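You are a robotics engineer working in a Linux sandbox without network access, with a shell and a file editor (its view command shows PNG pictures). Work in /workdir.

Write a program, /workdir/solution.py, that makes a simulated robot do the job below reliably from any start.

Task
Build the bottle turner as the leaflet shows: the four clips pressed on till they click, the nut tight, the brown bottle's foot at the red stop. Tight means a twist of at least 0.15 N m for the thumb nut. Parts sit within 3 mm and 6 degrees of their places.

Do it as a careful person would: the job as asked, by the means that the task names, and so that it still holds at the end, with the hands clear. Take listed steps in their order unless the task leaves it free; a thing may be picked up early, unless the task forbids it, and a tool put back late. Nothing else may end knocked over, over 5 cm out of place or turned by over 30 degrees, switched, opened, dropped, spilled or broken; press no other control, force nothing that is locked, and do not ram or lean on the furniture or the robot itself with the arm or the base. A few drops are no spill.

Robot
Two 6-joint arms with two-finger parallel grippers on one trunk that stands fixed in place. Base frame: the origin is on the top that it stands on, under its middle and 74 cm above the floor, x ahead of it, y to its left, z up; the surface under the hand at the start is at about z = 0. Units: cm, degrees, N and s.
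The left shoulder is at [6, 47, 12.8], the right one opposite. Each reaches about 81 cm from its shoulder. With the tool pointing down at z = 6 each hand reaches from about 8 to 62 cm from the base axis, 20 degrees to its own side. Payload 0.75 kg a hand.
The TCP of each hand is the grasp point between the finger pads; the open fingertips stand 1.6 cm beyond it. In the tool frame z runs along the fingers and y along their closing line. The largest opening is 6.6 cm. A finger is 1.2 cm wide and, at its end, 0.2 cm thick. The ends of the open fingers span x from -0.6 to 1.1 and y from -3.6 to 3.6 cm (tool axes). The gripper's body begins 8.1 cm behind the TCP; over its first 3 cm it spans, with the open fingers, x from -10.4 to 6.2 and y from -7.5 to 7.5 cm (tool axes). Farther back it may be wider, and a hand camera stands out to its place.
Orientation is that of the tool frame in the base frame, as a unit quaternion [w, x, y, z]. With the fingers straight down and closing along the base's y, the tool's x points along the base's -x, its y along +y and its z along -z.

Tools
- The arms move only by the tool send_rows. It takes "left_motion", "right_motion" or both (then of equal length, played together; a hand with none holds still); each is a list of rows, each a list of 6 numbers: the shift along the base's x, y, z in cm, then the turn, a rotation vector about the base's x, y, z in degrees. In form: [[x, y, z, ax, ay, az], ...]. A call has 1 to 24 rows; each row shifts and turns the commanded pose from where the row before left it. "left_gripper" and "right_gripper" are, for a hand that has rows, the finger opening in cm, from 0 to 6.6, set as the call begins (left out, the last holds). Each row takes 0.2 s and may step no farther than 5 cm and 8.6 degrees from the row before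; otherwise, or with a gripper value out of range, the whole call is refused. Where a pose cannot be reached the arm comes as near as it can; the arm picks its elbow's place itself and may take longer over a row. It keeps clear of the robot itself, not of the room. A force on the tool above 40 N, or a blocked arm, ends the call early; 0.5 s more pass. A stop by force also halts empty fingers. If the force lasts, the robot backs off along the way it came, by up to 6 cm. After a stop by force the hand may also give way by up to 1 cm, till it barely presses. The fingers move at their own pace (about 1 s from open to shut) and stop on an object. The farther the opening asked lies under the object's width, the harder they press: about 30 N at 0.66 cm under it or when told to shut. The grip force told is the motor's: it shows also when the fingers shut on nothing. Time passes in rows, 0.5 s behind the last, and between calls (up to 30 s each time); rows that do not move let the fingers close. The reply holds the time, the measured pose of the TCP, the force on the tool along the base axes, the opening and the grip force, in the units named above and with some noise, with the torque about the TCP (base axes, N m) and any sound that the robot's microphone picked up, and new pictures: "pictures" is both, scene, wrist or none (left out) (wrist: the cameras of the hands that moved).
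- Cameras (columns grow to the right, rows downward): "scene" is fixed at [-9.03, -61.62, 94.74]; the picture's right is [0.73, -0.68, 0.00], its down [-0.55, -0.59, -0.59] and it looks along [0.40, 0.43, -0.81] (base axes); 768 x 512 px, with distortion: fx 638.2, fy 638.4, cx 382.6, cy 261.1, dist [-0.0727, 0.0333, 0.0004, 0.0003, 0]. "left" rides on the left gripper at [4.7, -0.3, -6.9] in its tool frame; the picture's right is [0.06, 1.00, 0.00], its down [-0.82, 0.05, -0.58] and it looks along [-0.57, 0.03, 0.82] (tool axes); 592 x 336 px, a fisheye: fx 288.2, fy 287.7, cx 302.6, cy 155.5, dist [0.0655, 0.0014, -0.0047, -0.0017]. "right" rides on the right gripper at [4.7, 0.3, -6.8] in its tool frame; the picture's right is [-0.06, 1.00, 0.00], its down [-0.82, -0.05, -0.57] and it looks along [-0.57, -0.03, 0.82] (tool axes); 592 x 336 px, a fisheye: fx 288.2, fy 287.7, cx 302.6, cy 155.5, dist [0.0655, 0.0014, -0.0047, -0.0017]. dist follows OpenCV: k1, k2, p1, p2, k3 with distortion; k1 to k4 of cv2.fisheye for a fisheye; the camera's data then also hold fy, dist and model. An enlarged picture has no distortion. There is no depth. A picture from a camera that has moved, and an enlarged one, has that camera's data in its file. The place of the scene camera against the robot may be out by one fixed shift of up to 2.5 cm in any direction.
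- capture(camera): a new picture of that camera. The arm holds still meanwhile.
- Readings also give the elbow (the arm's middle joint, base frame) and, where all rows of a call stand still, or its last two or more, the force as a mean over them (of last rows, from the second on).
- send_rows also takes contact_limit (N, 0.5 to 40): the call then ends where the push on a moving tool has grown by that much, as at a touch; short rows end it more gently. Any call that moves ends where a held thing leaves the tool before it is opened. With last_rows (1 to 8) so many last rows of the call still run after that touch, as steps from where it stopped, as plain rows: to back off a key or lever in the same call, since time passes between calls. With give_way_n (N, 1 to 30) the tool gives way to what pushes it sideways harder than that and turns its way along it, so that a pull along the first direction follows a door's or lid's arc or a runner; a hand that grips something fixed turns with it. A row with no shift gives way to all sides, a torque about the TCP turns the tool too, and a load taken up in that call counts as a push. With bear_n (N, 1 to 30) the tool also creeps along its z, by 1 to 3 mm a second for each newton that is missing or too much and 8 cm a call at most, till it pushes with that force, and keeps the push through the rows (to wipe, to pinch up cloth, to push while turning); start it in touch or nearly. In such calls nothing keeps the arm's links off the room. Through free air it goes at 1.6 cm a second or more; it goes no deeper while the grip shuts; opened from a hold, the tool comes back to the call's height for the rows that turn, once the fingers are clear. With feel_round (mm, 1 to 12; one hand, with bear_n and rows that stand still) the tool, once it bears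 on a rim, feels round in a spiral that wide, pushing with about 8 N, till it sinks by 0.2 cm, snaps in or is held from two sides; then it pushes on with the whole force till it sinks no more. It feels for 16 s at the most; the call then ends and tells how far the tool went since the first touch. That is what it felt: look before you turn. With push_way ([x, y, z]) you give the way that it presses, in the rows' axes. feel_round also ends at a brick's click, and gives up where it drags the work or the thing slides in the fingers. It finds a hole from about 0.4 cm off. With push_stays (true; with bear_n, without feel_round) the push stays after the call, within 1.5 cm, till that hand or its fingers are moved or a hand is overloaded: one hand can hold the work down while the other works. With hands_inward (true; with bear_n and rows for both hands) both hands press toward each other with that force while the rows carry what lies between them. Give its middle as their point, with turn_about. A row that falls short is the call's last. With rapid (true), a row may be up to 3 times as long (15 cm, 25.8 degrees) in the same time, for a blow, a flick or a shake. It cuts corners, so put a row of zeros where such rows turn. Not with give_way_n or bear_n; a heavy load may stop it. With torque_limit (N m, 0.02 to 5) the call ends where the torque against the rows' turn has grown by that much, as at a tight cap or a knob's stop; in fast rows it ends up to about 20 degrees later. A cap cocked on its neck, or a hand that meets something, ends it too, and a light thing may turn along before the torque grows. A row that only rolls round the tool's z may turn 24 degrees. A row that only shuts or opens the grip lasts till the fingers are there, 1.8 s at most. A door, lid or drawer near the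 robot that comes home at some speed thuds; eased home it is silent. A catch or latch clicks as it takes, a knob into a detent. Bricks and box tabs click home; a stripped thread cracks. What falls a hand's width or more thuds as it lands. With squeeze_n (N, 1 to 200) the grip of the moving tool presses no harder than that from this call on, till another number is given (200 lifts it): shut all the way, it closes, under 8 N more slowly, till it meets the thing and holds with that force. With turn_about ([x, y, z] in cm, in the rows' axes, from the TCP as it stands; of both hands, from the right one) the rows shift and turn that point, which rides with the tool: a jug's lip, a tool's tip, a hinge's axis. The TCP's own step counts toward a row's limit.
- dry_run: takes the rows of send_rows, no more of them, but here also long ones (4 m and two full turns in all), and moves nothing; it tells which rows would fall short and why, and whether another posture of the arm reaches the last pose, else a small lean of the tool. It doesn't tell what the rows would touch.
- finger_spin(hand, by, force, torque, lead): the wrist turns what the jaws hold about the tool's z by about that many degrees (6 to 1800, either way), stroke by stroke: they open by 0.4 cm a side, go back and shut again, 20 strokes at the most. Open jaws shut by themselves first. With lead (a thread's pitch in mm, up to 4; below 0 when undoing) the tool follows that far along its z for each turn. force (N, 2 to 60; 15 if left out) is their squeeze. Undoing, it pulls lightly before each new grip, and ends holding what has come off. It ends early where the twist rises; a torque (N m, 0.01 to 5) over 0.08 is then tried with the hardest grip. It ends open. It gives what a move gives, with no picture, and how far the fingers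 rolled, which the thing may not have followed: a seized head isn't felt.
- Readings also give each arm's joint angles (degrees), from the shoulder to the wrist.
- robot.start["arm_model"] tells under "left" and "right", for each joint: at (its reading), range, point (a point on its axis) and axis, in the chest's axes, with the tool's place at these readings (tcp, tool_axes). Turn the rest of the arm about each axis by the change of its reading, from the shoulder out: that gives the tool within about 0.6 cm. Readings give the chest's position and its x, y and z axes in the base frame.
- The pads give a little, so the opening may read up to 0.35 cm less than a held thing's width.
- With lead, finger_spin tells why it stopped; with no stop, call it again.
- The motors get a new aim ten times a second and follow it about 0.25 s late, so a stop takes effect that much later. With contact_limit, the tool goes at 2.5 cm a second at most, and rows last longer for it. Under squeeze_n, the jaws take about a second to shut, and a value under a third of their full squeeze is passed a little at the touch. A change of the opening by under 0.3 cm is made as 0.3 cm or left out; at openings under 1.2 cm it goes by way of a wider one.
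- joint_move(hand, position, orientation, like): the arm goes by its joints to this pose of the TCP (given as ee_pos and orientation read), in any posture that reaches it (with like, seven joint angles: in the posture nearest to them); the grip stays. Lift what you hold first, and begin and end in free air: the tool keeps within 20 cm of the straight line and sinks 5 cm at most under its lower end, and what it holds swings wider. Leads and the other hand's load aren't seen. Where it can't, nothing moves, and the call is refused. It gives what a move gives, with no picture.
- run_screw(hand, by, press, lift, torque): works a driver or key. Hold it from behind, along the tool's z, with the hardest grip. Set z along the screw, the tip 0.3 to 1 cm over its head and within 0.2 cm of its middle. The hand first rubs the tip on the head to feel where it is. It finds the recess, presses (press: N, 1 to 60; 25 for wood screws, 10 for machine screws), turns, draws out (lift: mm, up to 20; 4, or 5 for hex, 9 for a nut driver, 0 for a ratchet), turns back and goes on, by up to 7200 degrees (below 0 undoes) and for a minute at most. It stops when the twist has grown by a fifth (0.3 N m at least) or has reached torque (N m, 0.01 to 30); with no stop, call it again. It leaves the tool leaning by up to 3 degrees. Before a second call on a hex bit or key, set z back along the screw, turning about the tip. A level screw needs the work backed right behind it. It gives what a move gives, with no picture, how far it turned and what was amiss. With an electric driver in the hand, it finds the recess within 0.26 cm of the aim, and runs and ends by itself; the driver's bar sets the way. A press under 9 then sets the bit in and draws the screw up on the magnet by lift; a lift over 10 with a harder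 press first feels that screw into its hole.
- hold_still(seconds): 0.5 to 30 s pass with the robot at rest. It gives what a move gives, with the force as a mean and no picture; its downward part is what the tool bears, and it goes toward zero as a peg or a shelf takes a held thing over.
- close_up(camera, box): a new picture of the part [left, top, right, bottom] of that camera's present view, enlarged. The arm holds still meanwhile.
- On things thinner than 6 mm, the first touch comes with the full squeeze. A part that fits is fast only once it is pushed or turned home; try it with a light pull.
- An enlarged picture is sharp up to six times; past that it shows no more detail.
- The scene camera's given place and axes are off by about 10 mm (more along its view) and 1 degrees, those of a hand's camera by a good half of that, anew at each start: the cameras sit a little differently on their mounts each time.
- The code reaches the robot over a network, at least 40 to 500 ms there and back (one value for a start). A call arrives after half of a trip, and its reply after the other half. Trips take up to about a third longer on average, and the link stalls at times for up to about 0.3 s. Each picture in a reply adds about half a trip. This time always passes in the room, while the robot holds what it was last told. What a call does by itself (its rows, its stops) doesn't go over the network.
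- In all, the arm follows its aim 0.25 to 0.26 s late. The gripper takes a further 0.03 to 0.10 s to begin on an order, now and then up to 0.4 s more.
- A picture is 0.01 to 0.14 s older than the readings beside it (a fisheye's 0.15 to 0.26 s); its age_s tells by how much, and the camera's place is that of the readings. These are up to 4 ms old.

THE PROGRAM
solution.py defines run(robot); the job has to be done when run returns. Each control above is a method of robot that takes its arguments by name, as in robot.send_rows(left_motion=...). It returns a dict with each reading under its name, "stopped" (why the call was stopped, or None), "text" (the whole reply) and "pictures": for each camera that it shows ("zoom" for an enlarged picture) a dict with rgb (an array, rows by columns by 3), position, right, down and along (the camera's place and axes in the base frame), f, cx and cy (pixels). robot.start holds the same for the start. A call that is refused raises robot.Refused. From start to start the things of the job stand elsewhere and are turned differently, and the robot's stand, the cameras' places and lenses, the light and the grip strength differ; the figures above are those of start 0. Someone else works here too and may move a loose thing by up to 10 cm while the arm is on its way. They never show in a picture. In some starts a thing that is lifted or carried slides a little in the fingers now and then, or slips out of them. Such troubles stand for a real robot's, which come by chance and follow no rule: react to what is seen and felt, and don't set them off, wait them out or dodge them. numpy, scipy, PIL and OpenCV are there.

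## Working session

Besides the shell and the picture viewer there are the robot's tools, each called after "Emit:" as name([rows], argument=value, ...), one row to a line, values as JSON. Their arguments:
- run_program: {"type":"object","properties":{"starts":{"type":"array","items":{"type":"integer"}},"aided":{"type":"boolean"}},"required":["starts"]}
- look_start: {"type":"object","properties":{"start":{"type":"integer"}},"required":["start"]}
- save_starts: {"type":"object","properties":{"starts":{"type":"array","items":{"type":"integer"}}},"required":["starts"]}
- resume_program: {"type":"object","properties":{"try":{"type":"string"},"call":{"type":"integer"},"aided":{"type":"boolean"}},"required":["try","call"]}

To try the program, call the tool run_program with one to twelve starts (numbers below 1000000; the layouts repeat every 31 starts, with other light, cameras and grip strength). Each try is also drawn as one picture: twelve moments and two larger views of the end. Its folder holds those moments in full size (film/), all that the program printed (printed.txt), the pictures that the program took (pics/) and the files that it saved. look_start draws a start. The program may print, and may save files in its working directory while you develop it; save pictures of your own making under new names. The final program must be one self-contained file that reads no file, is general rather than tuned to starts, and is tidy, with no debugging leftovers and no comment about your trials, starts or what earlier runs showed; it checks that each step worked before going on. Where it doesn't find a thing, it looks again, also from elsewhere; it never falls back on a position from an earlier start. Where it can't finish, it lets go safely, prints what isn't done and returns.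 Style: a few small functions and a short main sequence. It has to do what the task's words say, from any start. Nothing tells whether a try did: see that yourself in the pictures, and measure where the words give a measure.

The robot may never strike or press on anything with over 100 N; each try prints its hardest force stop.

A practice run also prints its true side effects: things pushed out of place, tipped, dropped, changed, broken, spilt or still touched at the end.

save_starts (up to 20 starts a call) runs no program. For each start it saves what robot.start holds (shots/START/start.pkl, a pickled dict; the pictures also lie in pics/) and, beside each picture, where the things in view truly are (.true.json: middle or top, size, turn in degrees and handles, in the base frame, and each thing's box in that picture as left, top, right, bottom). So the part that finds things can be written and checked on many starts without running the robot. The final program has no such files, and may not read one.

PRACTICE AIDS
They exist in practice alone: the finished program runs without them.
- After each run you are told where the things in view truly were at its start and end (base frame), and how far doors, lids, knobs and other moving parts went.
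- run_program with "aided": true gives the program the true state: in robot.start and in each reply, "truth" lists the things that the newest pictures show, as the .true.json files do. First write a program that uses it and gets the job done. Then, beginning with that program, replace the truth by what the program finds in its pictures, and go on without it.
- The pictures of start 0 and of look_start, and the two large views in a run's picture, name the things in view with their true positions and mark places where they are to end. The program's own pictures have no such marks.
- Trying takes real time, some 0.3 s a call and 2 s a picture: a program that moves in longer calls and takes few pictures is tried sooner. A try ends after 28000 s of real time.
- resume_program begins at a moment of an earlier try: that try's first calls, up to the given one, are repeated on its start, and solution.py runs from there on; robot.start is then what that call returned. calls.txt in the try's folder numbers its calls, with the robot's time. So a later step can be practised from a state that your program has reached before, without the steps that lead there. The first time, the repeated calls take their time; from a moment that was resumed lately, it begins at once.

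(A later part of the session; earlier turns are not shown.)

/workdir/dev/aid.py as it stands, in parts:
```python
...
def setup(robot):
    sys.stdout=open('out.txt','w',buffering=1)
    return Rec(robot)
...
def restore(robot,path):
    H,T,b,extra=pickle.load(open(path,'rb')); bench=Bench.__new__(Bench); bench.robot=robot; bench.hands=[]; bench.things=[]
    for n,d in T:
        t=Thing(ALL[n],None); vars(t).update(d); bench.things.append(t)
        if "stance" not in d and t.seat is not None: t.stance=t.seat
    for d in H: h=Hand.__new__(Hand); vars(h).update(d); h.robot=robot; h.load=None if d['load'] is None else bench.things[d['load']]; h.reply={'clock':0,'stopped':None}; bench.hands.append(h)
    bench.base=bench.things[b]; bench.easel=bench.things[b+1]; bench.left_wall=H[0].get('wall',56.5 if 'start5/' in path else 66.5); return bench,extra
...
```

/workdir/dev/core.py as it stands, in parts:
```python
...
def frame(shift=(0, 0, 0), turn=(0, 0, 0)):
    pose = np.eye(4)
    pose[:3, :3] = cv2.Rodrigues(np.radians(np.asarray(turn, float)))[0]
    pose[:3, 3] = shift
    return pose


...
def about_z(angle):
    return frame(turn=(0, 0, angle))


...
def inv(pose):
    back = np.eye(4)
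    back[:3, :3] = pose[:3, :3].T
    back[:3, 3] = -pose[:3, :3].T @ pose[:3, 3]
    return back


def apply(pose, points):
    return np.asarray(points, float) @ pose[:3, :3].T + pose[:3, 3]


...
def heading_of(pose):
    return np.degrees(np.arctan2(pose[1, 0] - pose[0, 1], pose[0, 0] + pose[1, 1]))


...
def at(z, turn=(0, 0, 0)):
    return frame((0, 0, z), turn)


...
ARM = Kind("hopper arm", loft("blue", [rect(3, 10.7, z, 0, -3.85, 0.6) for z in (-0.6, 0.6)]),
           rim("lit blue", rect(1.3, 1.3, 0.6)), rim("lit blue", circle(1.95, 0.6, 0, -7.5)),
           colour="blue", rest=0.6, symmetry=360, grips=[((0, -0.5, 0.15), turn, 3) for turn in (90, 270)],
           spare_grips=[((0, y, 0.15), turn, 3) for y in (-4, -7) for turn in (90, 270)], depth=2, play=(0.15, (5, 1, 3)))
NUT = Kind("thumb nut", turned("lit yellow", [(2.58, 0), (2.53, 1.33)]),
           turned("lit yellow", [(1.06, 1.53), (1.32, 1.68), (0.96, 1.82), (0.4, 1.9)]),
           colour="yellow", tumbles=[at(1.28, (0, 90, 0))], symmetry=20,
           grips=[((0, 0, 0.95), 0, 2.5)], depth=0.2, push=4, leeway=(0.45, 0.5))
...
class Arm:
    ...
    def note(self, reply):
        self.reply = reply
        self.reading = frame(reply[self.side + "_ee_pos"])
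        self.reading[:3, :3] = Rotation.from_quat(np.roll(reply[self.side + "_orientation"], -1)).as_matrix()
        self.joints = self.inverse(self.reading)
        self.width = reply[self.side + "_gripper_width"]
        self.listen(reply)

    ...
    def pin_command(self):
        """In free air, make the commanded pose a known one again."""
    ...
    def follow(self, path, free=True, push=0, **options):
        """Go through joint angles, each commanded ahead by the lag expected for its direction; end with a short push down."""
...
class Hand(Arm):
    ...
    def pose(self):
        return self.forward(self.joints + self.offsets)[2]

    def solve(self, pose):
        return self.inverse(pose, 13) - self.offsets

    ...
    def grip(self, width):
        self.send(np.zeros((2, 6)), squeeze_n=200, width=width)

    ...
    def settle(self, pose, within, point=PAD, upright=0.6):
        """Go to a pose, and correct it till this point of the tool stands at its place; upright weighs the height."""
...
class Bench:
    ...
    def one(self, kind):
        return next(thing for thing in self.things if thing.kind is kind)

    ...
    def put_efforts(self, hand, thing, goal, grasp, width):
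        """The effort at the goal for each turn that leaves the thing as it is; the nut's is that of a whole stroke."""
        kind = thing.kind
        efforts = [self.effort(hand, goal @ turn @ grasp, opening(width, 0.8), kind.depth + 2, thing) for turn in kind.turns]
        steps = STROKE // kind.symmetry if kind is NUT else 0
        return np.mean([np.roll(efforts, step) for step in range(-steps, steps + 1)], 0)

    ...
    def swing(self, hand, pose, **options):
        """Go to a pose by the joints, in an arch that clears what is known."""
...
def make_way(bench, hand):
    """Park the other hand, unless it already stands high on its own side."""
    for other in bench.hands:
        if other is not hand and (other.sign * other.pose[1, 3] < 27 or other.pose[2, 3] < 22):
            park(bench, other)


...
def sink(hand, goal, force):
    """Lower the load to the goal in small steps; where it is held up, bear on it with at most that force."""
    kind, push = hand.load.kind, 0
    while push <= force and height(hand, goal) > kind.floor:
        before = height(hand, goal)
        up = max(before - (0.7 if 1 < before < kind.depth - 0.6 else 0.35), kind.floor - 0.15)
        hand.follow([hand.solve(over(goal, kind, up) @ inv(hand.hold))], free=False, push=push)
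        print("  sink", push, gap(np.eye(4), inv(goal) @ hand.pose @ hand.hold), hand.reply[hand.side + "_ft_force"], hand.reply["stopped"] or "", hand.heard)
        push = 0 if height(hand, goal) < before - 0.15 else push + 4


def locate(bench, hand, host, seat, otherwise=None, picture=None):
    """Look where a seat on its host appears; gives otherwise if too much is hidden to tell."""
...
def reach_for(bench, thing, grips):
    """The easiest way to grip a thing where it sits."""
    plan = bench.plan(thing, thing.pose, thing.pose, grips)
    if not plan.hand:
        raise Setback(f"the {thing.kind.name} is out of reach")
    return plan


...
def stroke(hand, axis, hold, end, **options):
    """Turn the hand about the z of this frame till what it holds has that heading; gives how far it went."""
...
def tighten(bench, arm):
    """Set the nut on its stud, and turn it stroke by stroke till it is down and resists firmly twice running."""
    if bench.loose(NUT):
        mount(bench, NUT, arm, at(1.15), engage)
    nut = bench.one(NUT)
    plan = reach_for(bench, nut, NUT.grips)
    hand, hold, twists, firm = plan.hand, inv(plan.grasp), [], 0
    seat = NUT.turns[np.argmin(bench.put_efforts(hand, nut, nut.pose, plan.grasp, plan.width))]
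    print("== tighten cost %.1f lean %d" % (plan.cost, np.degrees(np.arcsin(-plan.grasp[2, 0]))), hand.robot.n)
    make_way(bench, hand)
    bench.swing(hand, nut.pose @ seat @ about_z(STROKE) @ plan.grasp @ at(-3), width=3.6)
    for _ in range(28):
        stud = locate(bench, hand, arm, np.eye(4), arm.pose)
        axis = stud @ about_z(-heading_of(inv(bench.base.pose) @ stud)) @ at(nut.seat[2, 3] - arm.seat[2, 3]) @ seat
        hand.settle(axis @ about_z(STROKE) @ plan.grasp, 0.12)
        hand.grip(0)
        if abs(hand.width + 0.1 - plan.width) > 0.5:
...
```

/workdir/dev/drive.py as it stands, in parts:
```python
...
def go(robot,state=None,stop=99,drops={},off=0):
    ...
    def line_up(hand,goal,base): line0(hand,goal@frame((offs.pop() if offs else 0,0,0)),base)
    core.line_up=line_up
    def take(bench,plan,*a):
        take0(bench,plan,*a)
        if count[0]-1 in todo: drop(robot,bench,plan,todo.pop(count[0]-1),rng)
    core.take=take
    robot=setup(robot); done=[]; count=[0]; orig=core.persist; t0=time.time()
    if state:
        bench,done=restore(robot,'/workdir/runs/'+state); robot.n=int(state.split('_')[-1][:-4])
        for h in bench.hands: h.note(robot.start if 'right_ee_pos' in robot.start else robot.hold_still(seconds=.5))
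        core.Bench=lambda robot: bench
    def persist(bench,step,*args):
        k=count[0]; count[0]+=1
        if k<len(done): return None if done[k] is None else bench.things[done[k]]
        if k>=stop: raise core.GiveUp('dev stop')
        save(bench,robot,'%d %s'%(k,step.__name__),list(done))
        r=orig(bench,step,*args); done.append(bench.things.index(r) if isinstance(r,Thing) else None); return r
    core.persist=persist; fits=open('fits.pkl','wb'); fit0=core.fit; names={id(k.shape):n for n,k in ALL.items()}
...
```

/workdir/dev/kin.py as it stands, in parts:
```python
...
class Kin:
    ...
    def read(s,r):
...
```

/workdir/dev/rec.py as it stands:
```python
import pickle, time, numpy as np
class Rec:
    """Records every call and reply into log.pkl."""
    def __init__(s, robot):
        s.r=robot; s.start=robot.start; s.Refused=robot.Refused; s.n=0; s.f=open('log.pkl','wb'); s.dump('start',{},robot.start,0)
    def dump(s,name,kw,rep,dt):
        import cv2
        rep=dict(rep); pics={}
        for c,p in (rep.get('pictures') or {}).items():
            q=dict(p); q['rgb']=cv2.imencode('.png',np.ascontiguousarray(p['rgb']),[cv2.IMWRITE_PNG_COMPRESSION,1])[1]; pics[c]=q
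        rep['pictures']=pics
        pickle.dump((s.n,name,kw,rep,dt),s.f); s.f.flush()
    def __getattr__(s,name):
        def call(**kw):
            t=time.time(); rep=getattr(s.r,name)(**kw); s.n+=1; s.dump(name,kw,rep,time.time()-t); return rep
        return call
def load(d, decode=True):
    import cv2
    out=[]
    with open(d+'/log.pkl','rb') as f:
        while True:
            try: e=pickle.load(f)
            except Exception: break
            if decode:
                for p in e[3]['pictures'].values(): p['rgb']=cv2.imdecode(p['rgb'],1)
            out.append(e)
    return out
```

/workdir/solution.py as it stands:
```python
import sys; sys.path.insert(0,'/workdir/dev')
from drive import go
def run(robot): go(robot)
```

```bash
cd /workdir/dev; cat > r6.py <<'E'
from aid import *
from rec import load
rows=[]
for d in sorted(glob.glob('../runs/%s_*'%sys.argv[1])):
    L=load(d,False); txt=open(d+'/out.txt').read(); sv={int(l.split()[3]):int(l.split()[2]) for l in txt.splitlines() if 'SAVED' in l}
    seq=[]
    for n,name,kw,rep,_ in L:
        if not rep['pictures'] or n<sv.get(21,0)-1: continue
        T={t['name']:t for t in rep.get('truth') or []}
        if 'turner base' in T and 'hopper arm' in T and 'hopper post' in T:
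            b=T['turner base']; B=frame([*b['centre'][:2],0],[0,0,b['yaw']]); a=T['hopper arm']; p=T['hopper post']
            seq.append((n,(a['yaw']-b['yaw']+45)%90-45,(p['yaw']-b['yaw']+45)%90-45,*(apply(inv(B),a['centre'])-[7.8,1.65,13.4])[:2],a['tilt']))
    seq=np.array(seq); h=seq[seq[:,0]>sv[22]]; t=seq[seq[:,0]<=sv[22]]
    print(d[-3:],'tighten',''.join('%+d'%v for v in t[:,1]),'| hopper',' '.join('%+d/%+d'%(v[1],v[2]) for v in h),'|',[l.split()[-1][:5] for l in txt.splitlines() if 'square up' in l])
    if len(h)>2: rows.append(np.r_[h[-3,1:5],h[-1,1:5]])
print(np.mean(rows,0))
E
python3 r6.py 049; grep -A40 "== insert hopper e" ../runs/049_start131/out.txt | sed -E 's/ +/ /g' | cut -c1-150
```

```text
124 tighten +0+0+0+0+0+0+0+0+0-1+0+0+0+0+0+0+0+0+0-1-2-2-3-2-2 | hopper -1/+1 -1/+1 -1/+1 -1/+1 -1/+1 -2/+0 -3/+0 -3/+0 -2/+0 -2/+0 -2/+0 | ['0.305']
125 tighten +0+0+0+0+0+0+0+0+0+0+0+0+0+0+0+0+0+0+0+0-1-1-1-1-1 | hopper -2/-1 -2/-1 -2/-1 -2/-1 -2/-1 -1/+0 -1/+0 -1/+0 | ['0.315']
126 tighten +0+0+0+0+0+0+0+0+0+0+0+0+0+0+0+0+0+0-1-1-1-1-1-1-1 | hopper -1/+1 -1/+1 -1/+1 -1/+1 -1/+1 -2/+0 -1/+0 -1/+0 | ['0.120']
127 tighten +0+0+0+0+0+0+0-1-1-1+0+0+0+0+0+0+0+0+0-1-1-1-1-1-1 | hopper +0/+1 +0/+1 +0/+1 +0/+1 +0/+1 -2/+0 -2/+0 -2/+0 -2/+0 -1/+0 -1/+0 | ['0.247']
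128 tighten +0+0+0+0+0+0-1+0+0+0+0+0+0+0+0+0+0+0-1-1-1-1-1-1-1 | hopper -2/-1 -2/-1 -2/-1 -2/-1 -2/-1 -2/-1 -1/+0 -1/+0 | ['0.225']
129 tighten +0+0+0+0+0+0+0+0+0+0+0+0+0+0+0+0+0+0+0+0+0+0+0+0+0+0+0+0 | hopper +0/+1 +0/+1 +0/+1 +0/+1 +0/+1 -1/+0 -1/+0 -1/+0 -1/+0 | ['0.201']
130 tighten +0+0+0+0+0+0+0+0+0+0+0+0+0+0+0+0+0+0+0+0+0-1-1-1+0 | hopper -1/+0 -1/+0 -1/+0 -1/+0 -1/+0 -1/+0 -1/+0 -1/+0 | ['0.132']
131 tighten +0+0+0+0+0+0+0+0+0+0+0+0+0+0+0+0+0+0+0+0+0+0-1+0-1-1-1-1 | hopper +1/+2 +1/+2 +1/+2 +1/+2 +1/+2 +1/+2 -1/+0 -1/+0 -1/+0 | ['-0.10']
132 tighten +0+0+0+0+0+0+0-2-2-1-1-1+0+0+0+0+0+0-1-1-1-1-1-1-1 | hopper -1/+0 -1/+0 -1/+0 -1/+0 -1/+0 -1/+0 -1/+0 -1/+0 | ['0.108']
133 tighten +0+0+0+0+0+0+0+0+0+0+0+0+0+0+0+0-1+0-1+0+0-1-1+0-1-2-2-1 | hopper -1/+0 -1/+0 -1/+0 -1/+0 -1/+0 -1/+0 -1/+0 -1/+0 | ['0.314']
134 tighten +0+0+0+0+0+0+0+0+0-1-1-1+0+0+0+0+0+0+0-1-1-1-1-1-1-1 | hopper -1/-1 -1/-1 -1/-1 -1/-1 -1/-1 -1/+0 -1/+0 -1/+0 | ['0.103']
135 tighten +0+0+0+0+0+0+0+0+0-1-1-1-1-1-1-1-1+0-1-2-1-2-2-3-2 | hopper +0/+2 +0/+2 +0/+2 +0/+2 +0/+2 -2/+0 -2/+0 -2/+0 | ['0.353']
[-1.42 -0.08 -0.1  -0.3  -1.17  0.   -0.05 -0.19]
== insert hopper effort 0.0 843
held 0.72 0.73 509 [-0.02 -0.01 -0.11 0.59 0.22 -0.02] 
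base 1.00 1.00 0.28 0.07 [ 0.05 0. -0.04 -0.04 -0.02 0.02]
host 0.90 0.86 57 0.13 [-0.11 0.26 0.01 -0.23 -0.16 1.52]
held 0.73 0.73 509 [ 0.03 0.01 -0. -0.09 0.23 0.15] 
base 0.99 0.99 0.30 0.08 [-0.01 -0.01 -0.06 -0.06 0.01 0.03]
host 1.00 0.93 205 0.07 [ 0.02 0.06 -0.07 -0.61 0.09 0.38]
 hover [0.02 0.04 4.07 0.1 0.05 0.02]
held 0.73 0.73 504 [-0.01 -0.02 0. 0.2 -0.03 -0.06] 
base 0.99 0.99 0.28 0.07 [ 0.03 0.05 -0.04 -0.02 -0.03 -0.02]
host 1.00 0.78 37 0.14 [-0.02 0.17 0.03 -3.48 -0.09 0.82]
 hover [ 0.02 0.02 2.93 -0.04 -0.06 -0.16]
held 0.73 0.74 509 [-0.01 -0. 0. 0.02 -0.1 -0.05] 
base 0.99 0.98 0.29 0.07 [-0.02 -0.01 -0.07 -0.05 0.03 -0. ]
host 0.90 0.87 49 0.06 [-0. 0.09 -0.01 1.09 -0.06 0.83]
 hover [-0.04 0.03 2.35 0.18 0.16 -0.05]
 settle 0 [ 0.05 -0. 0.1 ]
 sink 0 [-0.04 0.03 2.09 0.14 0.05 0.2 ] [9.7, 10.6, 3.5] 
 sink 0 [ 0.07 -0.1 1.85 -0.19 -0.2 0.16] [0.6, 0.3, 4.2] 
 sink 0 [ 0. -0.1 1.53 -0.26 -0.05 0.15] [2.2, 1.7, 4.8] 
 sink 0 [-0.02 -0.02 1.16 -0.26 -0.05 0.15] [0.9, 2.1, 4.9] 
 sink 0 [-0.01 -0.04 0.53 -0.26 -0.05 0.15] [1.3, 2.1, 3.8] 
 sink 0 [ 0. -0.06 0.23 -0.26 -0.05 0.14] [0.9, 2.5, 4.5] 
 sink 0 [-0.04 0.05 0.01 -0.01 -0.02 0.18] [2.6, 4.3, 11.1] 
 sink 0 [-0.06 0.27 -0.04 0.43 -0.17 -0.07] [1.9, 6.1, 15.1] 
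 sink 4 [-0.08 0.28 -0.07 0.39 -0.28 0.03] [0.6, 5.0, 16.4] 
held 0.77 0.77 500 [ 0.01 -0.03 -0.01 0.36 -0. -0. ] 
base 1.00 0.99 0.29 0.07 [ 0.02 0.05 -0.02 0.02 -0.02 0.01]
host 0.63 0.80 15 0.31 [ 0.09 -0. -0.03 0.3 0.06 0.32]
in [-0.2 0.19 -0.11 0.03 -0.26 0.04]
 square up -0.10944483563637905
base 0.85 0.91 0.38 0.05 [-0.02 -0.06 -0.02 -0.02 0.03 0.02]
host 0.95 0.96 136 0.10 [-0.02 0. -0.18 1.66 0.7 -0.86]
final 0.71 0.64 440 [-0.04 0.1 -0.34 0.11 0.48 0.05] 0.70 [-0.17 0.42 -0.36 3.61 2. 0.45]
JUDGE(mm) 15 bloc 0,0,0 y0 t0; bloc 1,-1,0 y0 t0; bloc 1,1,0 y0 t1; bloc 1,0,0 y0 t1; roll 2,2,0 y0 t13; roll 2,-1,0 y0 t10; bott 0,1,0 y1 t3; peg -0,
real 1641 s
```

```bash
cd /workdir/dev; cat > r7.py <<'E'
from aid import *
from rec import load
import collections,re
for d in sorted(glob.glob('../runs/%s_*'%sys.argv[1])):
    L=load(d,False); txt=open(d+'/out.txt').read(); sv=sorted((int(l.split()[2]),int(l.split()[3])) for l in txt.splitlines() if 'SAVED' in l)
    step=lambda n:max(k for v,k in sv if v<n or v==0); out=[]; fm=(0,0)
    for n,name,kw,rep,_ in L:
        for l in rep.get('text','').splitlines():
            if 'heard' in l: out.append('s%d:%s'%(step(n),re.sub(r'.*heard:? ?','',l)[:22]))
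        if rep.get('stopped'): out.append('s%d:STOP %s'%(step(n),re.sub(r'[\d.]+','',rep['stopped'])[:30] if 'torque' not in rep['stopped'] else 'T'))
    tw_=[l.split(']')[1].split()[0] for l in txt.split('== tighten')[-1].splitlines() if 'stroke' in l][0::2]
    print(d[-3:],'; '.join(out),'| twists',' '.join(tw_[-4:]),len(tw_))
E
python3 r7.py 049; grep -A45 "== insert bottle" ../runs/049_start133/out.txt | sed -E 's/ +/ /g' | cut -c1-150 | sed '/^foot/q'
```

```text
124 s10:snap; s12:snap; s14:snap; s16:snap; s21:STOP T; s21:STOP T | twists -0.06 -0.07 0.05 0.23 17
125 s10:snap; s12:snap; s14:snap; s16:snap; s21:STOP T; s21:STOP T | twists 0.02 -0.07 -0.04 0.19 17
126 s10:snap; s12:snap; s14:snap; s16:snap; s21:STOP T; s21:STOP T | twists -0.07 -0.03 0.05 0.30 17
127 s10:snap; s12:snap; s14:snap; s16:snap; s21:STOP T; s21:STOP T | twists -0.03 -0.02 0.02 0.12 17
128 s10:snap; s12:snap; s14:snap; s16:snap; s21:STOP T; s21:STOP T | twists -0.06 -0.06 -0.02 0.05 17
129 s10:snap; s12:snap; s14:snap; s16:snap; s20:STOP stopped in row  (right hand): ; s21:STOP T; s21:STOP T | twists -0.05 0.01 0.03 0.18 17
130 s10:snap; s12:snap; s14:snap; s16:snap; s21:STOP T; s21:STOP T | twists 0.03 0.01 -0.01 0.02 17
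131 s10:snap; s12:snap; s14:snap; s16:snap; s21:STOP T; s21:STOP T | twists -0.05 -0.03 0.03 0.23 17
132 s10:snap; s12:snap; s14:snap; s16:snap; s21:STOP T; s21:STOP T | twists 0.01 0.05 -0.06 0.14 17
133 s10:snap; s12:snap; s14:snap; s16:snap; s21:STOP T; s21:STOP T | twists -0.00 -0.06 0.01 -0.01 17
134 s10:snap; s12:snap; s14:snap; s16:snap; s21:STOP T; s21:STOP T | twists 0.04 0.05 0.14 0.01 18
135 s10:snap; s12:snap; s14:snap; s16:snap; s21:STOP T; s21:STOP T | twists -0.05 -0.08 0.02 0.28 17
== insert bottle effort 0.2 564
held 0.70 0.70 1090 [-0.09 0.01 -0.11 -0.04 0.08 0.03] 
base 1.00 1.00 0.06 0.35 [-0.16 -0.03 -0.02 -0.02 0.08 -0.1 ]
held 0.67 0.66 1102 [-0. -0. -0. 0.11 0. -0.17] 
base 1.00 1.00 0.11 0.29 [-0.09 -0.12 -0.06 -0.11 0.07 -0.18]
held 0.66 0.66 1079 [ 0. -0. -0. 0.09 0.04 0.01] 
base 0.98 0.97 0.18 0.10 [ 0.08 -0.22 -0.1 -0.12 -0.03 -0.28]
 hover [ 1.18 0.13 5.78 0.38 0.15 -0.16]
held 0.70 0.69 1069 [-0. 0. 0. -0.05 0.05 0.08] 
base 0.99 0.99 0.08 0.35 [-0.19 -0.02 -0. 0.04 0.09 0.18]
 hover [ 1.07 -0.04 4.84 -0.2 -0.18 0. ]
held 0.69 0.69 1079 [ 0. -0. -0. -0.08 0.01 -0.01] 
base 1.00 1.00 0.09 0.35 [-0.22 -0.03 -0.01 0.04 0.1 0.21]
 hover [ 0.9 0.01 4.47 -0.17 0.04 0.04]
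 settle 0 [-0.02 0.03 -0.17]
 sink 0 [ 0.79 0.08 4.23 -0.2 0.05 -0.12] [0.7, 0.1, 1.3] 
 sink 0 [ 0.68 0.04 3.96 0.08 0.1 -0. ] [8.5, 16.0, 0.2] 
 sink 0 [ 0.64 0.05 3.66 0.13 0.36 -0.24] [4.7, 10.1, 1.4] 
 sink 0 [0.63 0.13 3.37 0.26 0.27 0.07] [-0.8, -3.9, 0.6] 
 sink 0 [ 0.64 0.04 2.95 -0.03 -0.12 0.05] [-0.8, -4.7, 0.1] 
 sink 0 [0.41 0.08 2.43 0.14 0.03 0.03] [2.0, 2.2, 2.8] 
 sink 0 [ 0.31 0.04 1.92 0.1 0.04 -0.11] [2.2, 2.0, 2.5] 
 sink 0 [ 0.12 0.13 1.31 0.1 0.04 -0.1 ] [1.0, 2.5, 2.2] 
 sink 0 [0.05 0.07 0.69 0.04 0.15 0.03] [1.8, 2.0, 2.8] 
held 0.68 0.68 1080 [-0. 0. -0. 0.09 0. -0.05] 
base 1.00 1.00 0.09 0.34 [-0.18 -0.03 0.01 0.03 0.08 0.14]
in [ 0.16 0.14 0.64 0.36 0.11 -0.05]
 settle 3 [ 0.17 -0.07 -0.06]
base 1.00 1.00 0.21 0.10 [-0.17 0.07 0.04 0.08 0.13 0.21]
final 0.53 0.49 1071 [ 0.38 0.14 -0.05 -0.17 1.11 -1.23] 0.49 
base 0.98 0.98 0.43 0.03 [ 0.06 -0.09 -0.17 0.07 0.14 0.13]
foot left 0 0.53 [ 0.52 0.08 -0.03 -0.1 -0.2 -0.26] 605
```

```bash
cd /workdir/dev; grep -A60 "== insert hopper arm" ../runs/049_start129/out.txt | sed -E 's/ +/ /g' | cut -c1-200 | sed '/SAVED/q'; python3 r7.py 046 | sed 's/s1[0246]:snap; //g'
```

```text
== insert hopper arm effort 0.6 679
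held 0.88 0.89 1038 [ 0. 0.05 -0.01 -0.17 3.8 0.03] 
base 0.99 0.98 0.25 0.08 [ 0.23 0.3 -0.09 0.1 -0.12 -0.26]
host 0.00 0.00 0 0.23 [0. 0. 0. 0. 0. 0.]
held 0.90 0.90 1038 [-0. -0. -0.01 -0.09 0.08 -0.02] 
base 0.98 0.97 0.20 0.07 [ 0.04 -0.08 -0.1 0.1 -0.01 -0. ]
host 0.01 0.35 135 0.03 [-0. 0. 0.01 -0.47 0.18 0.14]
held 0.85 0.86 1038 [ 0. 0. -0.01 0.02 0.07 0.04] 
base 1.00 0.98 0.30 0.07 [-0.14 0.04 -0.16 0.16 0.12 0.02]
host 0.56 0.56 153 0.02 [ 0.02 0.01 -0.02 -0.28 0.08 -0.21]
 hover [ 0.03 -0.04 3.96 -0.08 0.05 0.14]
held 0.86 0.86 1042 [-0.01 0. 0.01 0. -0.03 0.02] 
base 0.95 0.94 0.25 0.06 [ 0.1 0. -0.12 0.09 0.05 0. ]
host 0.01 0.37 24 0.07 [ 0.01 0.02 -0.01 -1.24 1.26 0.16]
 hover [ 0.06 0.04 3.17 0.05 0.05 -0.06]
held 0.87 0.87 1038 [ 0.01 -0. -0.01 -0.02 0.04 -0.01] 
base 1.00 0.98 0.23 0.07 [ 0.01 -0.01 -0.12 0.22 0.03 -0. ]
host 0.00 0.00 0 0.23 [0. 0. 0. 0. 0. 0.]
 hover [-0.01 0.04 2.35 0.09 -0.23 0.12]
 settle 0 [-0.04 0. 0.1 ]
 sink 0 [-0.03 0.01 2.1 -0.02 -0.06 -0.3 ] [5.4, 6.1, 3.6] 
 sink 0 [-0.06 -0.13 1.77 -0.27 0.16 -0.24] [9.6, 10.7, 1.7] 
 sink 0 [-0.08 -0.01 1.52 0.08 0.05 -0.11] [1.2, 2.4, 4.6] 
 sink 0 [-0.1 -0.02 1.3 -0.06 0.27 -0.06] [4.6, 5.6, 4.0] 
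 sink 0 [-0.16 0.12 1.02 0.49 0.52 0.13] [5.6, 8.1, 13.8] 
 sink 0 [-0. 0.04 0.36 0.18 0.09 -0.23] [1.9, 2.0, 4.9] 
 sink 0 [-0.03 0.01 0.04 0.06 0.07 -0.09] [2.1, 1.5, 4.2] 
 sink 0 [-0.09 0.08 -0.04 0.27 0.3 0.07] [1.8, 2.5, 9.8] 
 sink 4 [-0.07 0.09 -0.06 0.27 0.3 0.07] [0.0, -0.1, 11.5] 
 sink 8 [-0.04 0.1 -0.06 0.39 0.22 -0.17] [0.5, 0.2, 14.1] 
held 0.86 0.86 1034 [ 0.01 0. -0.01 0.02 0.03 -0.01] 
base 1.00 0.98 0.21 0.07 [-0.03 0.03 -0.11 0.28 0.07 0.04]
host 0.00 0.00 0 0.23 [0. 0. 0. 0. 0. 0.]
in [-0.05 -0.04 -0.09 0.34 0.22 -0.18]
base 0.98 0.97 0.24 0.08 [ 0. -0.01 -0.06 0.07 -0.01 -0.08]
host 0.00 0.00 0 0.23 [0. 0. 0. 0. 0. 0.]
final 0.94 0.94 780 [-0.01 -0.21 -0.03 6.79 0.12 0.16] 0.94 
== SAVED 710 21 tighten 896.4 1166.8
112 s15:STOP stopped in row  (left hand): t; s21:STOP T; s21:STOP T | twists -0.02 -0.09 -0.02 -0.01 17
113 s21:STOP T; s21:STOP T | twists -0.14 -0.05 -0.07 0.13 17
114 s21:STOP T; s21:STOP T | twists -0.10 0.02 -0.01 0.20 17
115 s21:STOP T; s21:STOP T | twists -0.02 -0.05 0.02 0.13 17
116 s21:STOP T; s21:STOP T | twists -0.07 -0.07 0.01 0.27 17
117 s21:STOP T; s21:STOP T | twists -0.05 -0.05 0.00 0.08 17
118 s21:STOP T; s21:STOP T | twists 0.12 0.10 -0.16 0.03 18
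119 s8:STOP stopped in row  (left hand): t; s21:STOP T; s21:STOP T | twists 0.01 -0.01 -0.01 -0.09 17
120 s21:STOP T; s21:STOP T | twists 0.00 0.00 0.02 0.16 17
121 s8:STOP stopped in row  (left hand): t; s21:STOP T; s21:STOP T | twists -0.10 -0.08 0.26 0.17 17
122 s21:STOP T; s21:STOP T | twists -0.11 -0.06 0.04 0.18 17
123 s21:STOP T | twists 0.05 -0.06 -0.18 0.10 17
```

```bash
cd /workdir/dev; python3 - <<'E'
from aid import *
from rec import load
for run in ('049_start129','046_start112','046_start119','046_start121'):
    L=load('../runs/'+run,False)
    for i,(n,name,kw,rep,_) in enumerate(L):
        if rep.get('stopped') and 'torque' not in rep['stopped']:
            side='left' if 'left_motion' in kw else 'right'; m=np.array(kw[side+'_motion'])
            print(run,n,rep['stopped'][:300]); print('   rows',len(m),'sum',m.sum(0),'pos',rep[side+'_ee_pos'],'prev',[ (e[1],e[3].get(side+'_ee_pos')) for e in L[i-2:i]],rep[side+'_joint angles'])
E
grep -B3 -A12 "== take hopper arm" ../runs/049_start129/out.txt | sed -E 's/ +/ /g' | cut -c1-150;  grep -A70 "== tighten" ../runs/046_start123/out.txt | grep stroke | tail -8 | sed -E 's/ +/ /g' | cut -c1-150
```

```text
049_start129 678 stopped in row 1 (right hand): the force on the tool passed its limit at 40 N (the readings are from after the stop); the commanded pose is now the measured one
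   rows 2 sum [0. 0. 0. 0. 0. 0.] pos [9.95, -32.91, 1.73] prev [('send_rows', [10.07, -32.71, 2.82]), ('send_rows', [10.0, -32.91, 1.72])] [70.1, -10.1, 0.0, 148.9, 3.7, 58.1, 1.3]
046_start112 512 stopped in row 1 (left hand): the force on the tool passed its limit at 43 N (the readings are from after the stop); the commanded pose is now the measured one
   rows 2 sum [0. 0. 0. 0. 0. 0.] pos [20.5, 24.53, 1.53] prev [('send_rows', [20.29, 24.11, 1.53]), ('send_rows', [20.29, 24.11, 1.53])] [94.4, 11.4, 0.0, 146.9, -70.5, 59.2, 154.8]
046_start119 258 stopped in row 6 (left hand): the held thing left the tool; the commanded pose is now the measured one
   rows 6 sum [ 0.43  0.    6.38 -0.29 -2.66 -0.12] pos [53.52, 39.19, 7.03] prev [('send_rows', [53.38, 39.13, 3.04]), ('send_rows', [53.36, 39.15, 2.93])] [9.4, 29.3, 0.0, 78.2, -0.2, 73.5, -68.2]
046_start121 251 stopped in row 6 (left hand): the held thing left the tool; the commanded pose is now the measured one
   rows 24 sum [ -15.74  -24.33   20.4    22.12  -37.66 -112.11] pos [52.31, 33.91, 18.84] prev [('send_rows', [53.02, 37.09, 6.63]), ('joint_move', [53.04, 37.09, 6.67])] [14.7, 15.4, 0.0, 78.1, 2.6, 73.6, 65.4]
base 0.99 0.97 0.46 0.03 [-0.23 -0.18 -0.23 0.09 0.59 0.26]
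foot right 0 0.53 [-0.05 0.04 0.05 -0. 0.09 0.31] 669
== SAVED 669 20 mount 896.4 1107.9
== take hopper arm right cost 1.9 lean -17 3 4.6 [ 10.12 -34.53 0.6 ] 1107.9 669
see 0.98 0.93 857 [-0.11 0.37 0.04 0.18 -0. -0.06]
 settle 1 [-0.01 -0.01 -0.06]
see 0.98 0.95 1025 [ 0.01 0.02 -0.05 -0.02 0.03 -0.01]
 settle 1 [0.06 0.08 0.03]
 settle 1 [ 0.03 -0.07 -0. ]
grip 2.88 [ 0.05 -0.05 0.02 0.05 0.07 -0.09]
== insert hopper arm effort 0.6 679
held 0.88 0.89 1038 [ 0. 0.05 -0.01 -0.17 3.8 0.03] 
base 0.99 0.98 0.25 0.08 [ 0.23 0.3 -0.09 0.1 -0.12 -0.26]
host 0.00 0.00 0 0.23 [0. 0. 0. 0. 0. 0.]
held 0.90 0.90 1038 [-0. -0. -0.01 -0.09 0.08 -0.02] 
base 0.98 0.97 0.20 0.07 [ 0.04 -0.08 -0.1 0.1 -0.01 -0. ]
 stroke [ 0.06 -0.08 0.07 0. -0.14 -60.04] -0.01 2.4 
 stroke [-0.03 -0.15 -0.04 0.08 -0.08 59.95] 0.01 3.58 
 stroke [ 0.01 -0.06 -0.03 0.28 -0.28 -59.87] 0.02 2.34 
 stroke [-0.01 -0.08 -0.09 -0.35 0.23 60.1 ] 0.00 3.62 
 stroke [ -0.02 -0.11 -0. 0.47 -0.23 -59.93] -0.05 2.4 
 stroke [ 0. -0.02 -0.08 -0.06 -0.02 59.98] -0.01 3.58 
 stroke [ 0.02 -0.11 0.09 0.14 -0.24 -59.98] 0.05 2.4 
 stroke [ 0.06 -0.04 -0.09 0.05 -0.29 60.04] -0.02 3.58 
```

```bash
cd /workdir/dev; for r in 046_start123 046_start118 049_start134 049_start133 049_start130; do echo $r; sed -n '/== tighten/,/SAVED/p' ../runs/$r/out.txt | grep stroke | tail -7 | awk 'NR%2==1' | sed -E 's/ +/ /g' | cut -c1-190; done; python3 - <<'E'
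from aid import *
from rec import load
for run in ('046_start123','049_start133'):
    L=load('../runs/'+run,False)
    for i,(n,name,kw,rep,_) in enumerate(L):
        if rep.get('stopped') and 'torque' in rep['stopped']:
            print(run,n,rep['stopped'][:400], rep['right_finger_force'], rep['left_finger_force'])
E
```

```text
046_start123
 stroke [ 0.02 -0.11 0.09 0.14 -0.24 -59.98] 0.05 2.4 
 stroke [ 0.03 -0.23 -0.03 -0.1 -0.12 -59.7 ] -0.06 2.3 
 stroke [ -0.05 -0.1 -0.23 -0.6 0.09 -59.36] -0.18 2.43 
 stroke [-0.14 -0.03 0.45 -0.5 -0.2 55.47] 0.10 2.43 stopped in row 3 (right hand): the torque grew by the amount asked; th 
046_start118
 stroke [ 0.04 -0.26 -0.06 0.39 -0.6 -60.39] 0.12 2.41 
 stroke [ 0.03 -0.27 0.08 0.02 -0.59 -59.95] 0.10 2.36 
 stroke [ 0.04 -0.52 0.11 -0.67 -0.37 -59.65] -0.16 2.4 
 stroke [-0.04 0.09 0.08 -0.66 -0.13 25.65] 0.03 2.35 stopped in row 7 (left hand): the torque grew by the amount asked; the 
049_start134
 stroke [ -0.15 -0.06 0.03 0.32 -0.38 -60.43] 0.04 2.33 
 stroke [ -0.25 0.11 -0.03 -0.03 -0.31 -60.48] 0.05 2.37 
 stroke [-0.35 -0.18 -0.11 -0.47 -0.07 16.2 ] 0.14 2.33 stopped in row 7 (right hand): the torque grew by the amount asked; th 
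 stroke [-0. -0.09 0.16 -1.13 -0.4 40.53] 0.01 2.37 stopped in row 4 (right hand): the torque grew by the amount asked; th 
049_start133
 stroke [ 0.01 0.21 -0.3 0.21 -0.2 -59.85] -0.00 2.39 
 stroke [ -0.01 0.09 -0.02 0.26 -0.59 -59.91] -0.06 2.39 
 stroke [ 0.08 0.22 0.41 -0.25 -0.75 -26.98] 0.01 2.3 stopped in row 13 (left hand): the torque grew by the amount asked; th 
 stroke [-0.1 0.03 0.26 -0.16 0.04 44.43] -0.01 2.32 stopped in row 3 (left hand): the torque grew by the amount asked; the 
049_start130
 stroke [ 0.1 0.09 0.02 0.22 -0.22 -60.09] 0.03 2.39 
 stroke [ 0.15 -0.01 0.19 0.64 -0.48 -60.14] 0.01 2.39 
 stroke [ 0.22 -0.02 -0.1 -0.25 -0.01 -24.65] -0.01 2.33 stopped in row 12 (right hand): the torque grew by the amount asked; t 
 stroke [ 0.01 -0.12 -0.07 -0.42 -0.21 46.51] 0.02 2.33 stopped in row 3 (right hand): the torque grew by the amount asked; th 
046_start123 779 stopped in row 3 (right hand): the torque grew by the amount asked; the commanded pose is now the measured one 30.3 0.1
049_start133 825 stopped in row 13 (left hand): the torque grew by the amount asked; the commanded pose is now the measured one 0.1 30.4
049_start133 832 stopped in row 3 (left hand): the torque grew by the amount asked; the commanded pose is now the measured one 0.1 29.5
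```

```bash
cd /workdir; for r in 049_start133 046_start118 046_start123 049_start134 049_start130; do grep -E "== tighten|SAVED [0-9]+ 22" runs/$r/out.txt; done; cat > dev/x4.py <<'E'
from aid import *
import traceback
def go(robot,state):
    robot=setup(robot); bench,done=restore(robot,'/workdir/runs/'+state); robot.n=int(state.split('_')[-1][:-4])
    for h in bench.hands: h.note(robot.start if 'right_ee_pos' in robot.start else robot.hold_still(seconds=.5))
    try:
        nut,arm=bench.one(NUT),bench.one(ARM); nut.pose=bench.base.pose@nut.seat
        plan=reach_for(bench,nut,NUT.grips); hand,hold=plan.hand,inv(plan.grasp)
        print('lean',np.degrees(np.arcsin(-plan.grasp[2,0])))
        seat=NUT.turns[np.argmin(bench.put_efforts(hand,nut,nut.pose,plan.grasp,plan.width))]
        make_way(bench,hand); bench.swing(hand,nut.pose@seat@about_z(20)@plan.grasp@at(-3),width=3.6)
        stud=locate(bench,hand,arm,np.eye(4),arm.pose)
        axis=stud@about_z(-heading_of(inv(bench.base.pose)@stud))@at(nut.seat[2,3]-arm.seat[2,3])@seat
        hand.settle(axis@about_z(24)@plan.grasp,.12); core.stroke(hand,axis,hold,20)
        def read(tag):
            hand.note(robot.hold_still(seconds=1)); M=np.array(hand.reply[hand.side+'_moment']); F=np.array(hand.reply[hand.side+'_ft_force'])
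            lever=(hand.pose[:3,3]-axis[:3,3])/100
            print(tag,'angle %.1f'%heading_of(inv(axis)@hand.pose@hold),'Mtool %.3f'%(M@hand.pose[:3,2]),'Maxis %.3f'%(M+np.cross(lever,F))[2],F,hand.width)
        read('open'); hand.grip(0); read('shut')
        for a in np.arange(18,-12,-2.):
            hand.follow([hand.solve(axis@about_z(a)@inv(hold))]*2,free=False); read('%d'%a)
        hand.grip(3.6); read('open')
    except Exception: traceback.print_exc(file=sys.stdout)
E
n=$(grep -E "SAVED [0-9]+ 22" runs/049_start133/out.txt | awk '{print $3}')
printf "import sys; sys.path.insert(0,'/workdir/dev')\nfrom x4 import go\ndef run(robot): go(robot,'049_start133/state_$n.pkl')\n" > solution.py; cat solution.py
```

```text
== tighten cost 0.7 lean 18 714
== SAVED 835 22 mount 1486.2 1198.8
== tighten cost 1.6 lean 36 677
== SAVED 811 22 mount 1623.7 1270.4
== tighten cost 0.8 lean 24 663
== SAVED 782 22 mount 741.1 1373.7
== tighten cost 0.6 lean 18 668
== SAVED 810 22 mount 1021.7 1402.3
== tighten cost 0.2 lean 12 686
== SAVED 811 22 mount 871.5 1505.0
import sys; sys.path.insert(0,'/workdir/dev')
from x4 import go
def run(robot): go(robot,'049_start133/state_835.pkl')
```

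Emit:
resume_program(try="049_start133", call=835, aided=true)

```text
start 133: the program ran to its end; ended at 1545 s after 40 calls; force stops 0; side effects: none; picture: runs/050_start133/film.png
truly, at the start (base frame, cm): turner base middle [30.9, 7.3, 2.3], turned -78.0 degrees; bearing block middle [29.6, 46.5, 2.5], turned -75.0 degrees; bearing block middle [35.5, 33.1, 2.5], turned -119.0 degrees; bearing block middle [27.8, 30.5, 2.5], turned -86.0 degrees; bearing block middle [33.8, 27.5, 2.5], turned -95.0 degrees; roller middle [45.5, 37.4, 2.3], turned -66.0 degrees; roller middle [51.3, 39.9, 2.3], turned -66.0 degrees; small brown bottle middle [50.9, -33.6, 3.7], turned -75.0 degrees; stop peg middle [36.8, -19.0, 4.7], turned 88.0 degrees; hopper post middle [36.6, -25.7, 7.2], turned -92.0 degrees; hopper arm middle [28.2, -38.3, 0.6], turned -154.0 degrees; sand hopper middle [36.3, -33.5, 3.7], turned 88.0 degrees; catch pan middle [18.9, -24.2, 1.5], turned -92.0 degrees; bearing clip middle [17.6, 32.1, 0.7], turned -91.0 degrees; bearing clip middle [14.4, 37.6, 0.7], turned -72.0 degrees; bearing clip middle [28.4, 37.7, 0.7], turned -110.0 degrees
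truly, at the end (base frame, cm): turner base middle [30.9, 7.3, 2.3], turned -78.0 degrees; bearing block middle [23.5, 19.4, 3.7], turned -78.0 degrees; bearing block middle [28.7, 20.6, 3.8], turned -78.0 degrees; bearing block middle [32.3, 4.1, 3.8], turned -78.0 degrees; bearing block middle [27.0, 3.0, 3.7], turned -78.0 degrees; roller middle [30.7, 12.2, 5.4], turned -78.0 degrees; roller middle [25.2, 11.0, 5.4], turned -78.0 degrees; small brown bottle middle [29.0, 6.8, 8.6], turned -78.0 degrees; stop peg middle [26.6, 17.6, 5.4], turned -174.0 degrees; hopper post middle [37.8, 0.8, 7.9], turned -78.0 degrees; hopper arm middle [34.0, 0.1, 13.4], turned -79.0 degrees; sand hopper middle [36.3, -33.6, 3.7], turned 88.0 degrees; catch pan middle [31.1, -2.9, 2.7], turned -78.0 degrees; bearing clip middle [27.0, 3.0, 6.0], turned -77.0 degrees; bearing clip middle [32.4, 4.1, 6.1], turned -79.0 degrees; bearing clip middle [28.8, 20.6, 6.1], turned -78.0 degrees
```

```bash
cd /workdir; cut -c1-200 runs/050_start133/out.txt
```

```text
lean 18.000000000000007
base 1.00 0.98 0.05 0.07 [ 0.04 -0.18 -0.1  -0.03  0.03  0.15]
host 0.95 0.86 585 0.02 [ 0.03 -0.05 -0.08  1.69  0.28 -0.72]
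  settle 1 [-0.06 -0.03  0.02]
  stroke [ 0.05 -0.01 -0.26  0.19  0.28 20.31] 0.02 3.63  
open angle 20.3 Mtool 0.036 Maxis -0.007 [  6.2 -10.1  -0.7] 3.63
shut angle 20.2 Mtool -0.026 Maxis 0.041 [  5.7 -10.1   1. ] 2.39
18 angle 18.6 Mtool -0.097 Maxis 0.113 [  9.1 -12.8   0.8] 2.39
16 angle 16.6 Mtool -0.027 Maxis 0.054 [  9.6 -14.6   1.4] 2.38
14 angle 14.7 Mtool -0.038 Maxis 0.068 [  7.  -11.8   0.4] 2.38
12 angle 12.2 Mtool 0.007 Maxis 0.020 [ 6.3 -9.8  0.6] 2.34
10 angle 10.3 Mtool -0.049 Maxis 0.070 [  7.3 -10.3  -1. ] 2.34
8 angle 8.7 Mtool -0.067 Maxis 0.090 [  8.1 -14.6   1.8] 2.34
6 angle 6.9 Mtool -0.149 Maxis 0.170 [  9.8 -14.4   2.1] 2.34
4 angle 5.2 Mtool -0.221 Maxis 0.239 [-7.2  8.2  0.1] 2.34
2 angle 3.0 Mtool -0.289 Maxis 0.311 [-0.7 -1.  -7.1] 2.34
0 angle 1.2 Mtool -0.306 Maxis 0.301 [  9.7 -14.    1.1] 2.34
-2 angle -0.7 Mtool -0.312 Maxis 0.321 [-1.  -0.3  0.3] 2.34
-4 angle -2.5 Mtool -0.318 Maxis 0.360 [-1.  -2.1 -5.8] 2.34
-6 angle -4.4 Mtool -0.355 Maxis 0.406 [-6.5  7.3 -0.1] 2.34
-8 angle -6.1 Mtool -0.399 Maxis 0.420 [-0.4 -1.5 -7.7] 2.34
-10 angle -8.7 Mtool -0.348 Maxis 0.368 [-6.1  7.  -6.7] 2.36
open angle -9.7 Mtool 0.009 Maxis -0.028 [-1.6  1.7 -1.5] 3.55
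```

```bash
cd /workdir; python3 - <<'E'
s=open('dev/x4.py').read()
a=s.index("        hand.settle(axis@about_z(24)"); b=s.index("    except")
s=s[:a]+'''        def read():
            hand.note(robot.hold_still(seconds=.5)); M=np.array(hand.reply[hand.side+'_moment'])
            return '%.0f:%.2f'%(heading_of(inv(axis)@hand.pose@hold),M@hand.pose[:3,2])
        def turn(a): hand.follow([hand.solve(axis@about_z(a)@inv(hold))]*2,free=False); return read()
        for mode in ('slow','slow','stop','slow','back'):
            core.stroke(hand,axis@at(.7),hold,24); hand.settle(axis@about_z(24)@plan.grasp,.12); core.stroke(hand,axis,hold,20)
            out=[read()]; hand.grip(0); out.append(read())
            if mode=='slow': out+=[turn(a) for a in np.arange(18,-6,-2.)]
            if mode=='back': out+=[turn(a) for a in np.arange(22,56,2.)]
            if mode=='stop':
                core.stroke(hand,axis,hold,-60,torque_limit=TWIST); out+=[read(),read()]
            hand.grip(3.6); out.append(read()); print('##',mode,' '.join(out))
            if mode=='stop': hand.pin_command()
'''+s[b:]
open('dev/x4.py','w').write(s)
E
```

```text
(no output)
```

Emit:
resume_program(try="049_start133", call=835, aided=true)

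```text
start 133: the program ran to its end; ended at 1669 s after 153 calls; force stops 0; side effects: none; picture: runs/051_start133/film.png
truly, at the start (base frame, cm): turner base middle [30.9, 7.3, 2.3], turned -78.0 degrees; bearing block middle [29.6, 46.5, 2.5], turned -75.0 degrees; bearing block middle [35.5, 33.1, 2.5], turned -119.0 degrees; bearing block middle [27.8, 30.5, 2.5], turned -86.0 degrees; bearing block middle [33.8, 27.5, 2.5], turned -95.0 degrees; roller middle [45.5, 37.4, 2.3], turned -66.0 degrees; roller middle [51.3, 39.9, 2.3], turned -66.0 degrees; small brown bottle middle [50.9, -33.6, 3.7], turned -75.0 degrees; stop peg middle [36.8, -19.0, 4.7], turned 88.0 degrees; hopper post middle [36.6, -25.7, 7.2], turned -92.0 degrees; hopper arm middle [28.2, -38.3, 0.6], turned -154.0 degrees; sand hopper middle [36.3, -33.5, 3.7], turned 88.0 degrees; catch pan middle [18.9, -24.2, 1.5], turned -92.0 degrees; bearing clip middle [17.6, 32.1, 0.7], turned -91.0 degrees; bearing clip middle [14.4, 37.6, 0.7], turned -72.0 degrees; bearing clip middle [28.4, 37.7, 0.7], turned -110.0 degrees
truly, at the end (base frame, cm): turner base middle [30.9, 7.3, 2.3], turned -78.0 degrees; bearing block middle [23.5, 19.4, 3.7], turned -78.0 degrees; bearing block middle [32.3, 4.1, 3.8], turned -78.0 degrees; bearing block middle [27.0, 3.0, 3.7], turned -78.0 degrees; roller middle [30.7, 12.2, 5.4], turned -78.0 degrees; roller middle [25.2, 11.0, 5.4], turned -78.0 degrees; small brown bottle middle [29.0, 6.8, 8.6], turned -78.0 degrees; stop peg middle [26.6, 17.6, 5.4], turned -174.0 degrees; hopper post middle [37.9, 0.8, 7.9], turned -76.0 degrees; hopper arm middle [34.1, 0.0, 13.4], turned -78.0 degrees; sand hopper middle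 [36.3, -33.6, 3.7], turned 88.0 degrees; catch pan middle [31.1, -3.0, 2.7], turned -78.0 degrees; bearing clip middle [27.0, 3.0, 6.0], turned -78.0 degrees; bearing clip middle [32.4, 4.1, 6.1], turned -79.0 degrees; bearing clip middle [28.8, 20.6, 6.1], turned -78.0 degrees; bearing clip middle [23.5, 19.4, 6.0], turned -78.0 degrees
```

```bash
cd /workdir; grep -E "^##|Trace|Error|stopped" runs/051_start133/out.txt | cut -c1-400; cd dev; python3 - <<'E'
from aid import *
from rec import load
L=load('../runs/051_start133',False)
for n,name,kw,rep,_ in L:
    if rep.get('stopped') or 'heard' in rep.get('text',''): print(n,rep['text'][:900])
E
```

```text
## slow 20:-0.00 20:-0.00 18:-0.05 17:-0.04 14:-0.05 12:0.02 10:-0.02 9:-0.13 7:-0.20 5:-0.27 3:-0.28 1:-0.32 -0:-0.35 -2:-0.36 -4:-0.03
## slow 20:-0.03 20:0.01 19:-0.16 17:-0.20 15:-0.10 13:-0.12 10:-0.07 8:-0.07 6:-0.08 4:0.02 2:-0.05 1:-0.13 -1:-0.27 -3:-0.33 -4:-0.05
  stroke [-0.06  0.1   0.01 -0.43  0.14 -1.79] 0.01 2.34 stopped in row 5 (left hand): the torque grew by the amount asked; the 
## stop 20:0.01 20:-0.03 -2:-0.02 -2:0.02 -1:0.03
## slow 20:-0.01 20:0.00 18:-0.11 17:-0.15 15:-0.18 13:-0.14 10:-0.05 8:-0.05 6:-0.05 4:-0.03 2:0.01 0:-0.09 -1:-0.19 -3:-0.29 -4:-0.04
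## back 20:-0.00 20:-0.04 22:0.02 24:0.12 26:0.08 28:0.06 29:0.13 32:0.01 34:-0.00 35:0.18 37:0.23 39:0.25 41:0.36 43:0.35 45:0.32 47:0.29 49:0.30 51:0.23 53:0.22 54:0.00
909 clock: 1576.7
left_ee_pos: [37.78, 0.95, 16.5]
left_orientation: [0.132, 0.482, 0.86, -0.1]
left_ft_force: [2.2, -1.7, 1.2]
left_moment: [0.15, 0.2, -0.04]
left_gripper_width: 2.34
left_finger_force: 30.6
left_joint angles: [53.9, 28.6, 0.0, 63.1, 4.3, 69.8, -5.5]
left_elbow: [17.51, 31.19, 36.31]
right_ee_pos: [32.44, -38.9, 25.78]
right_orientation: [0.023, -0.123, 0.992, 0.013]
right_ft_force: [-0.1, 0.6, 0.3]
right_moment: [-0.01, -0.01, 0.01]
right_gripper_width: 3.25
right_finger_force: 0.0
right_joint angles: [16.3, -17.3, 0.0, 102.5, 1.0, 92.0, 2.2]
right_elbow: [2.89, -47.9, 43.21]
left joints allow a turn about the tool's z of: [170.0, -180.0]
chest position: [-0.01, -0.01, 12.81]
chest axes: [[1.0, 0.0, 0.0], [0.0, 1.0, 0.0], [0.0, 0.0, 1.0]]
stopped in row 5 (left hand): the torque grew by the amount asked; the commanded pose is now the measured one
```

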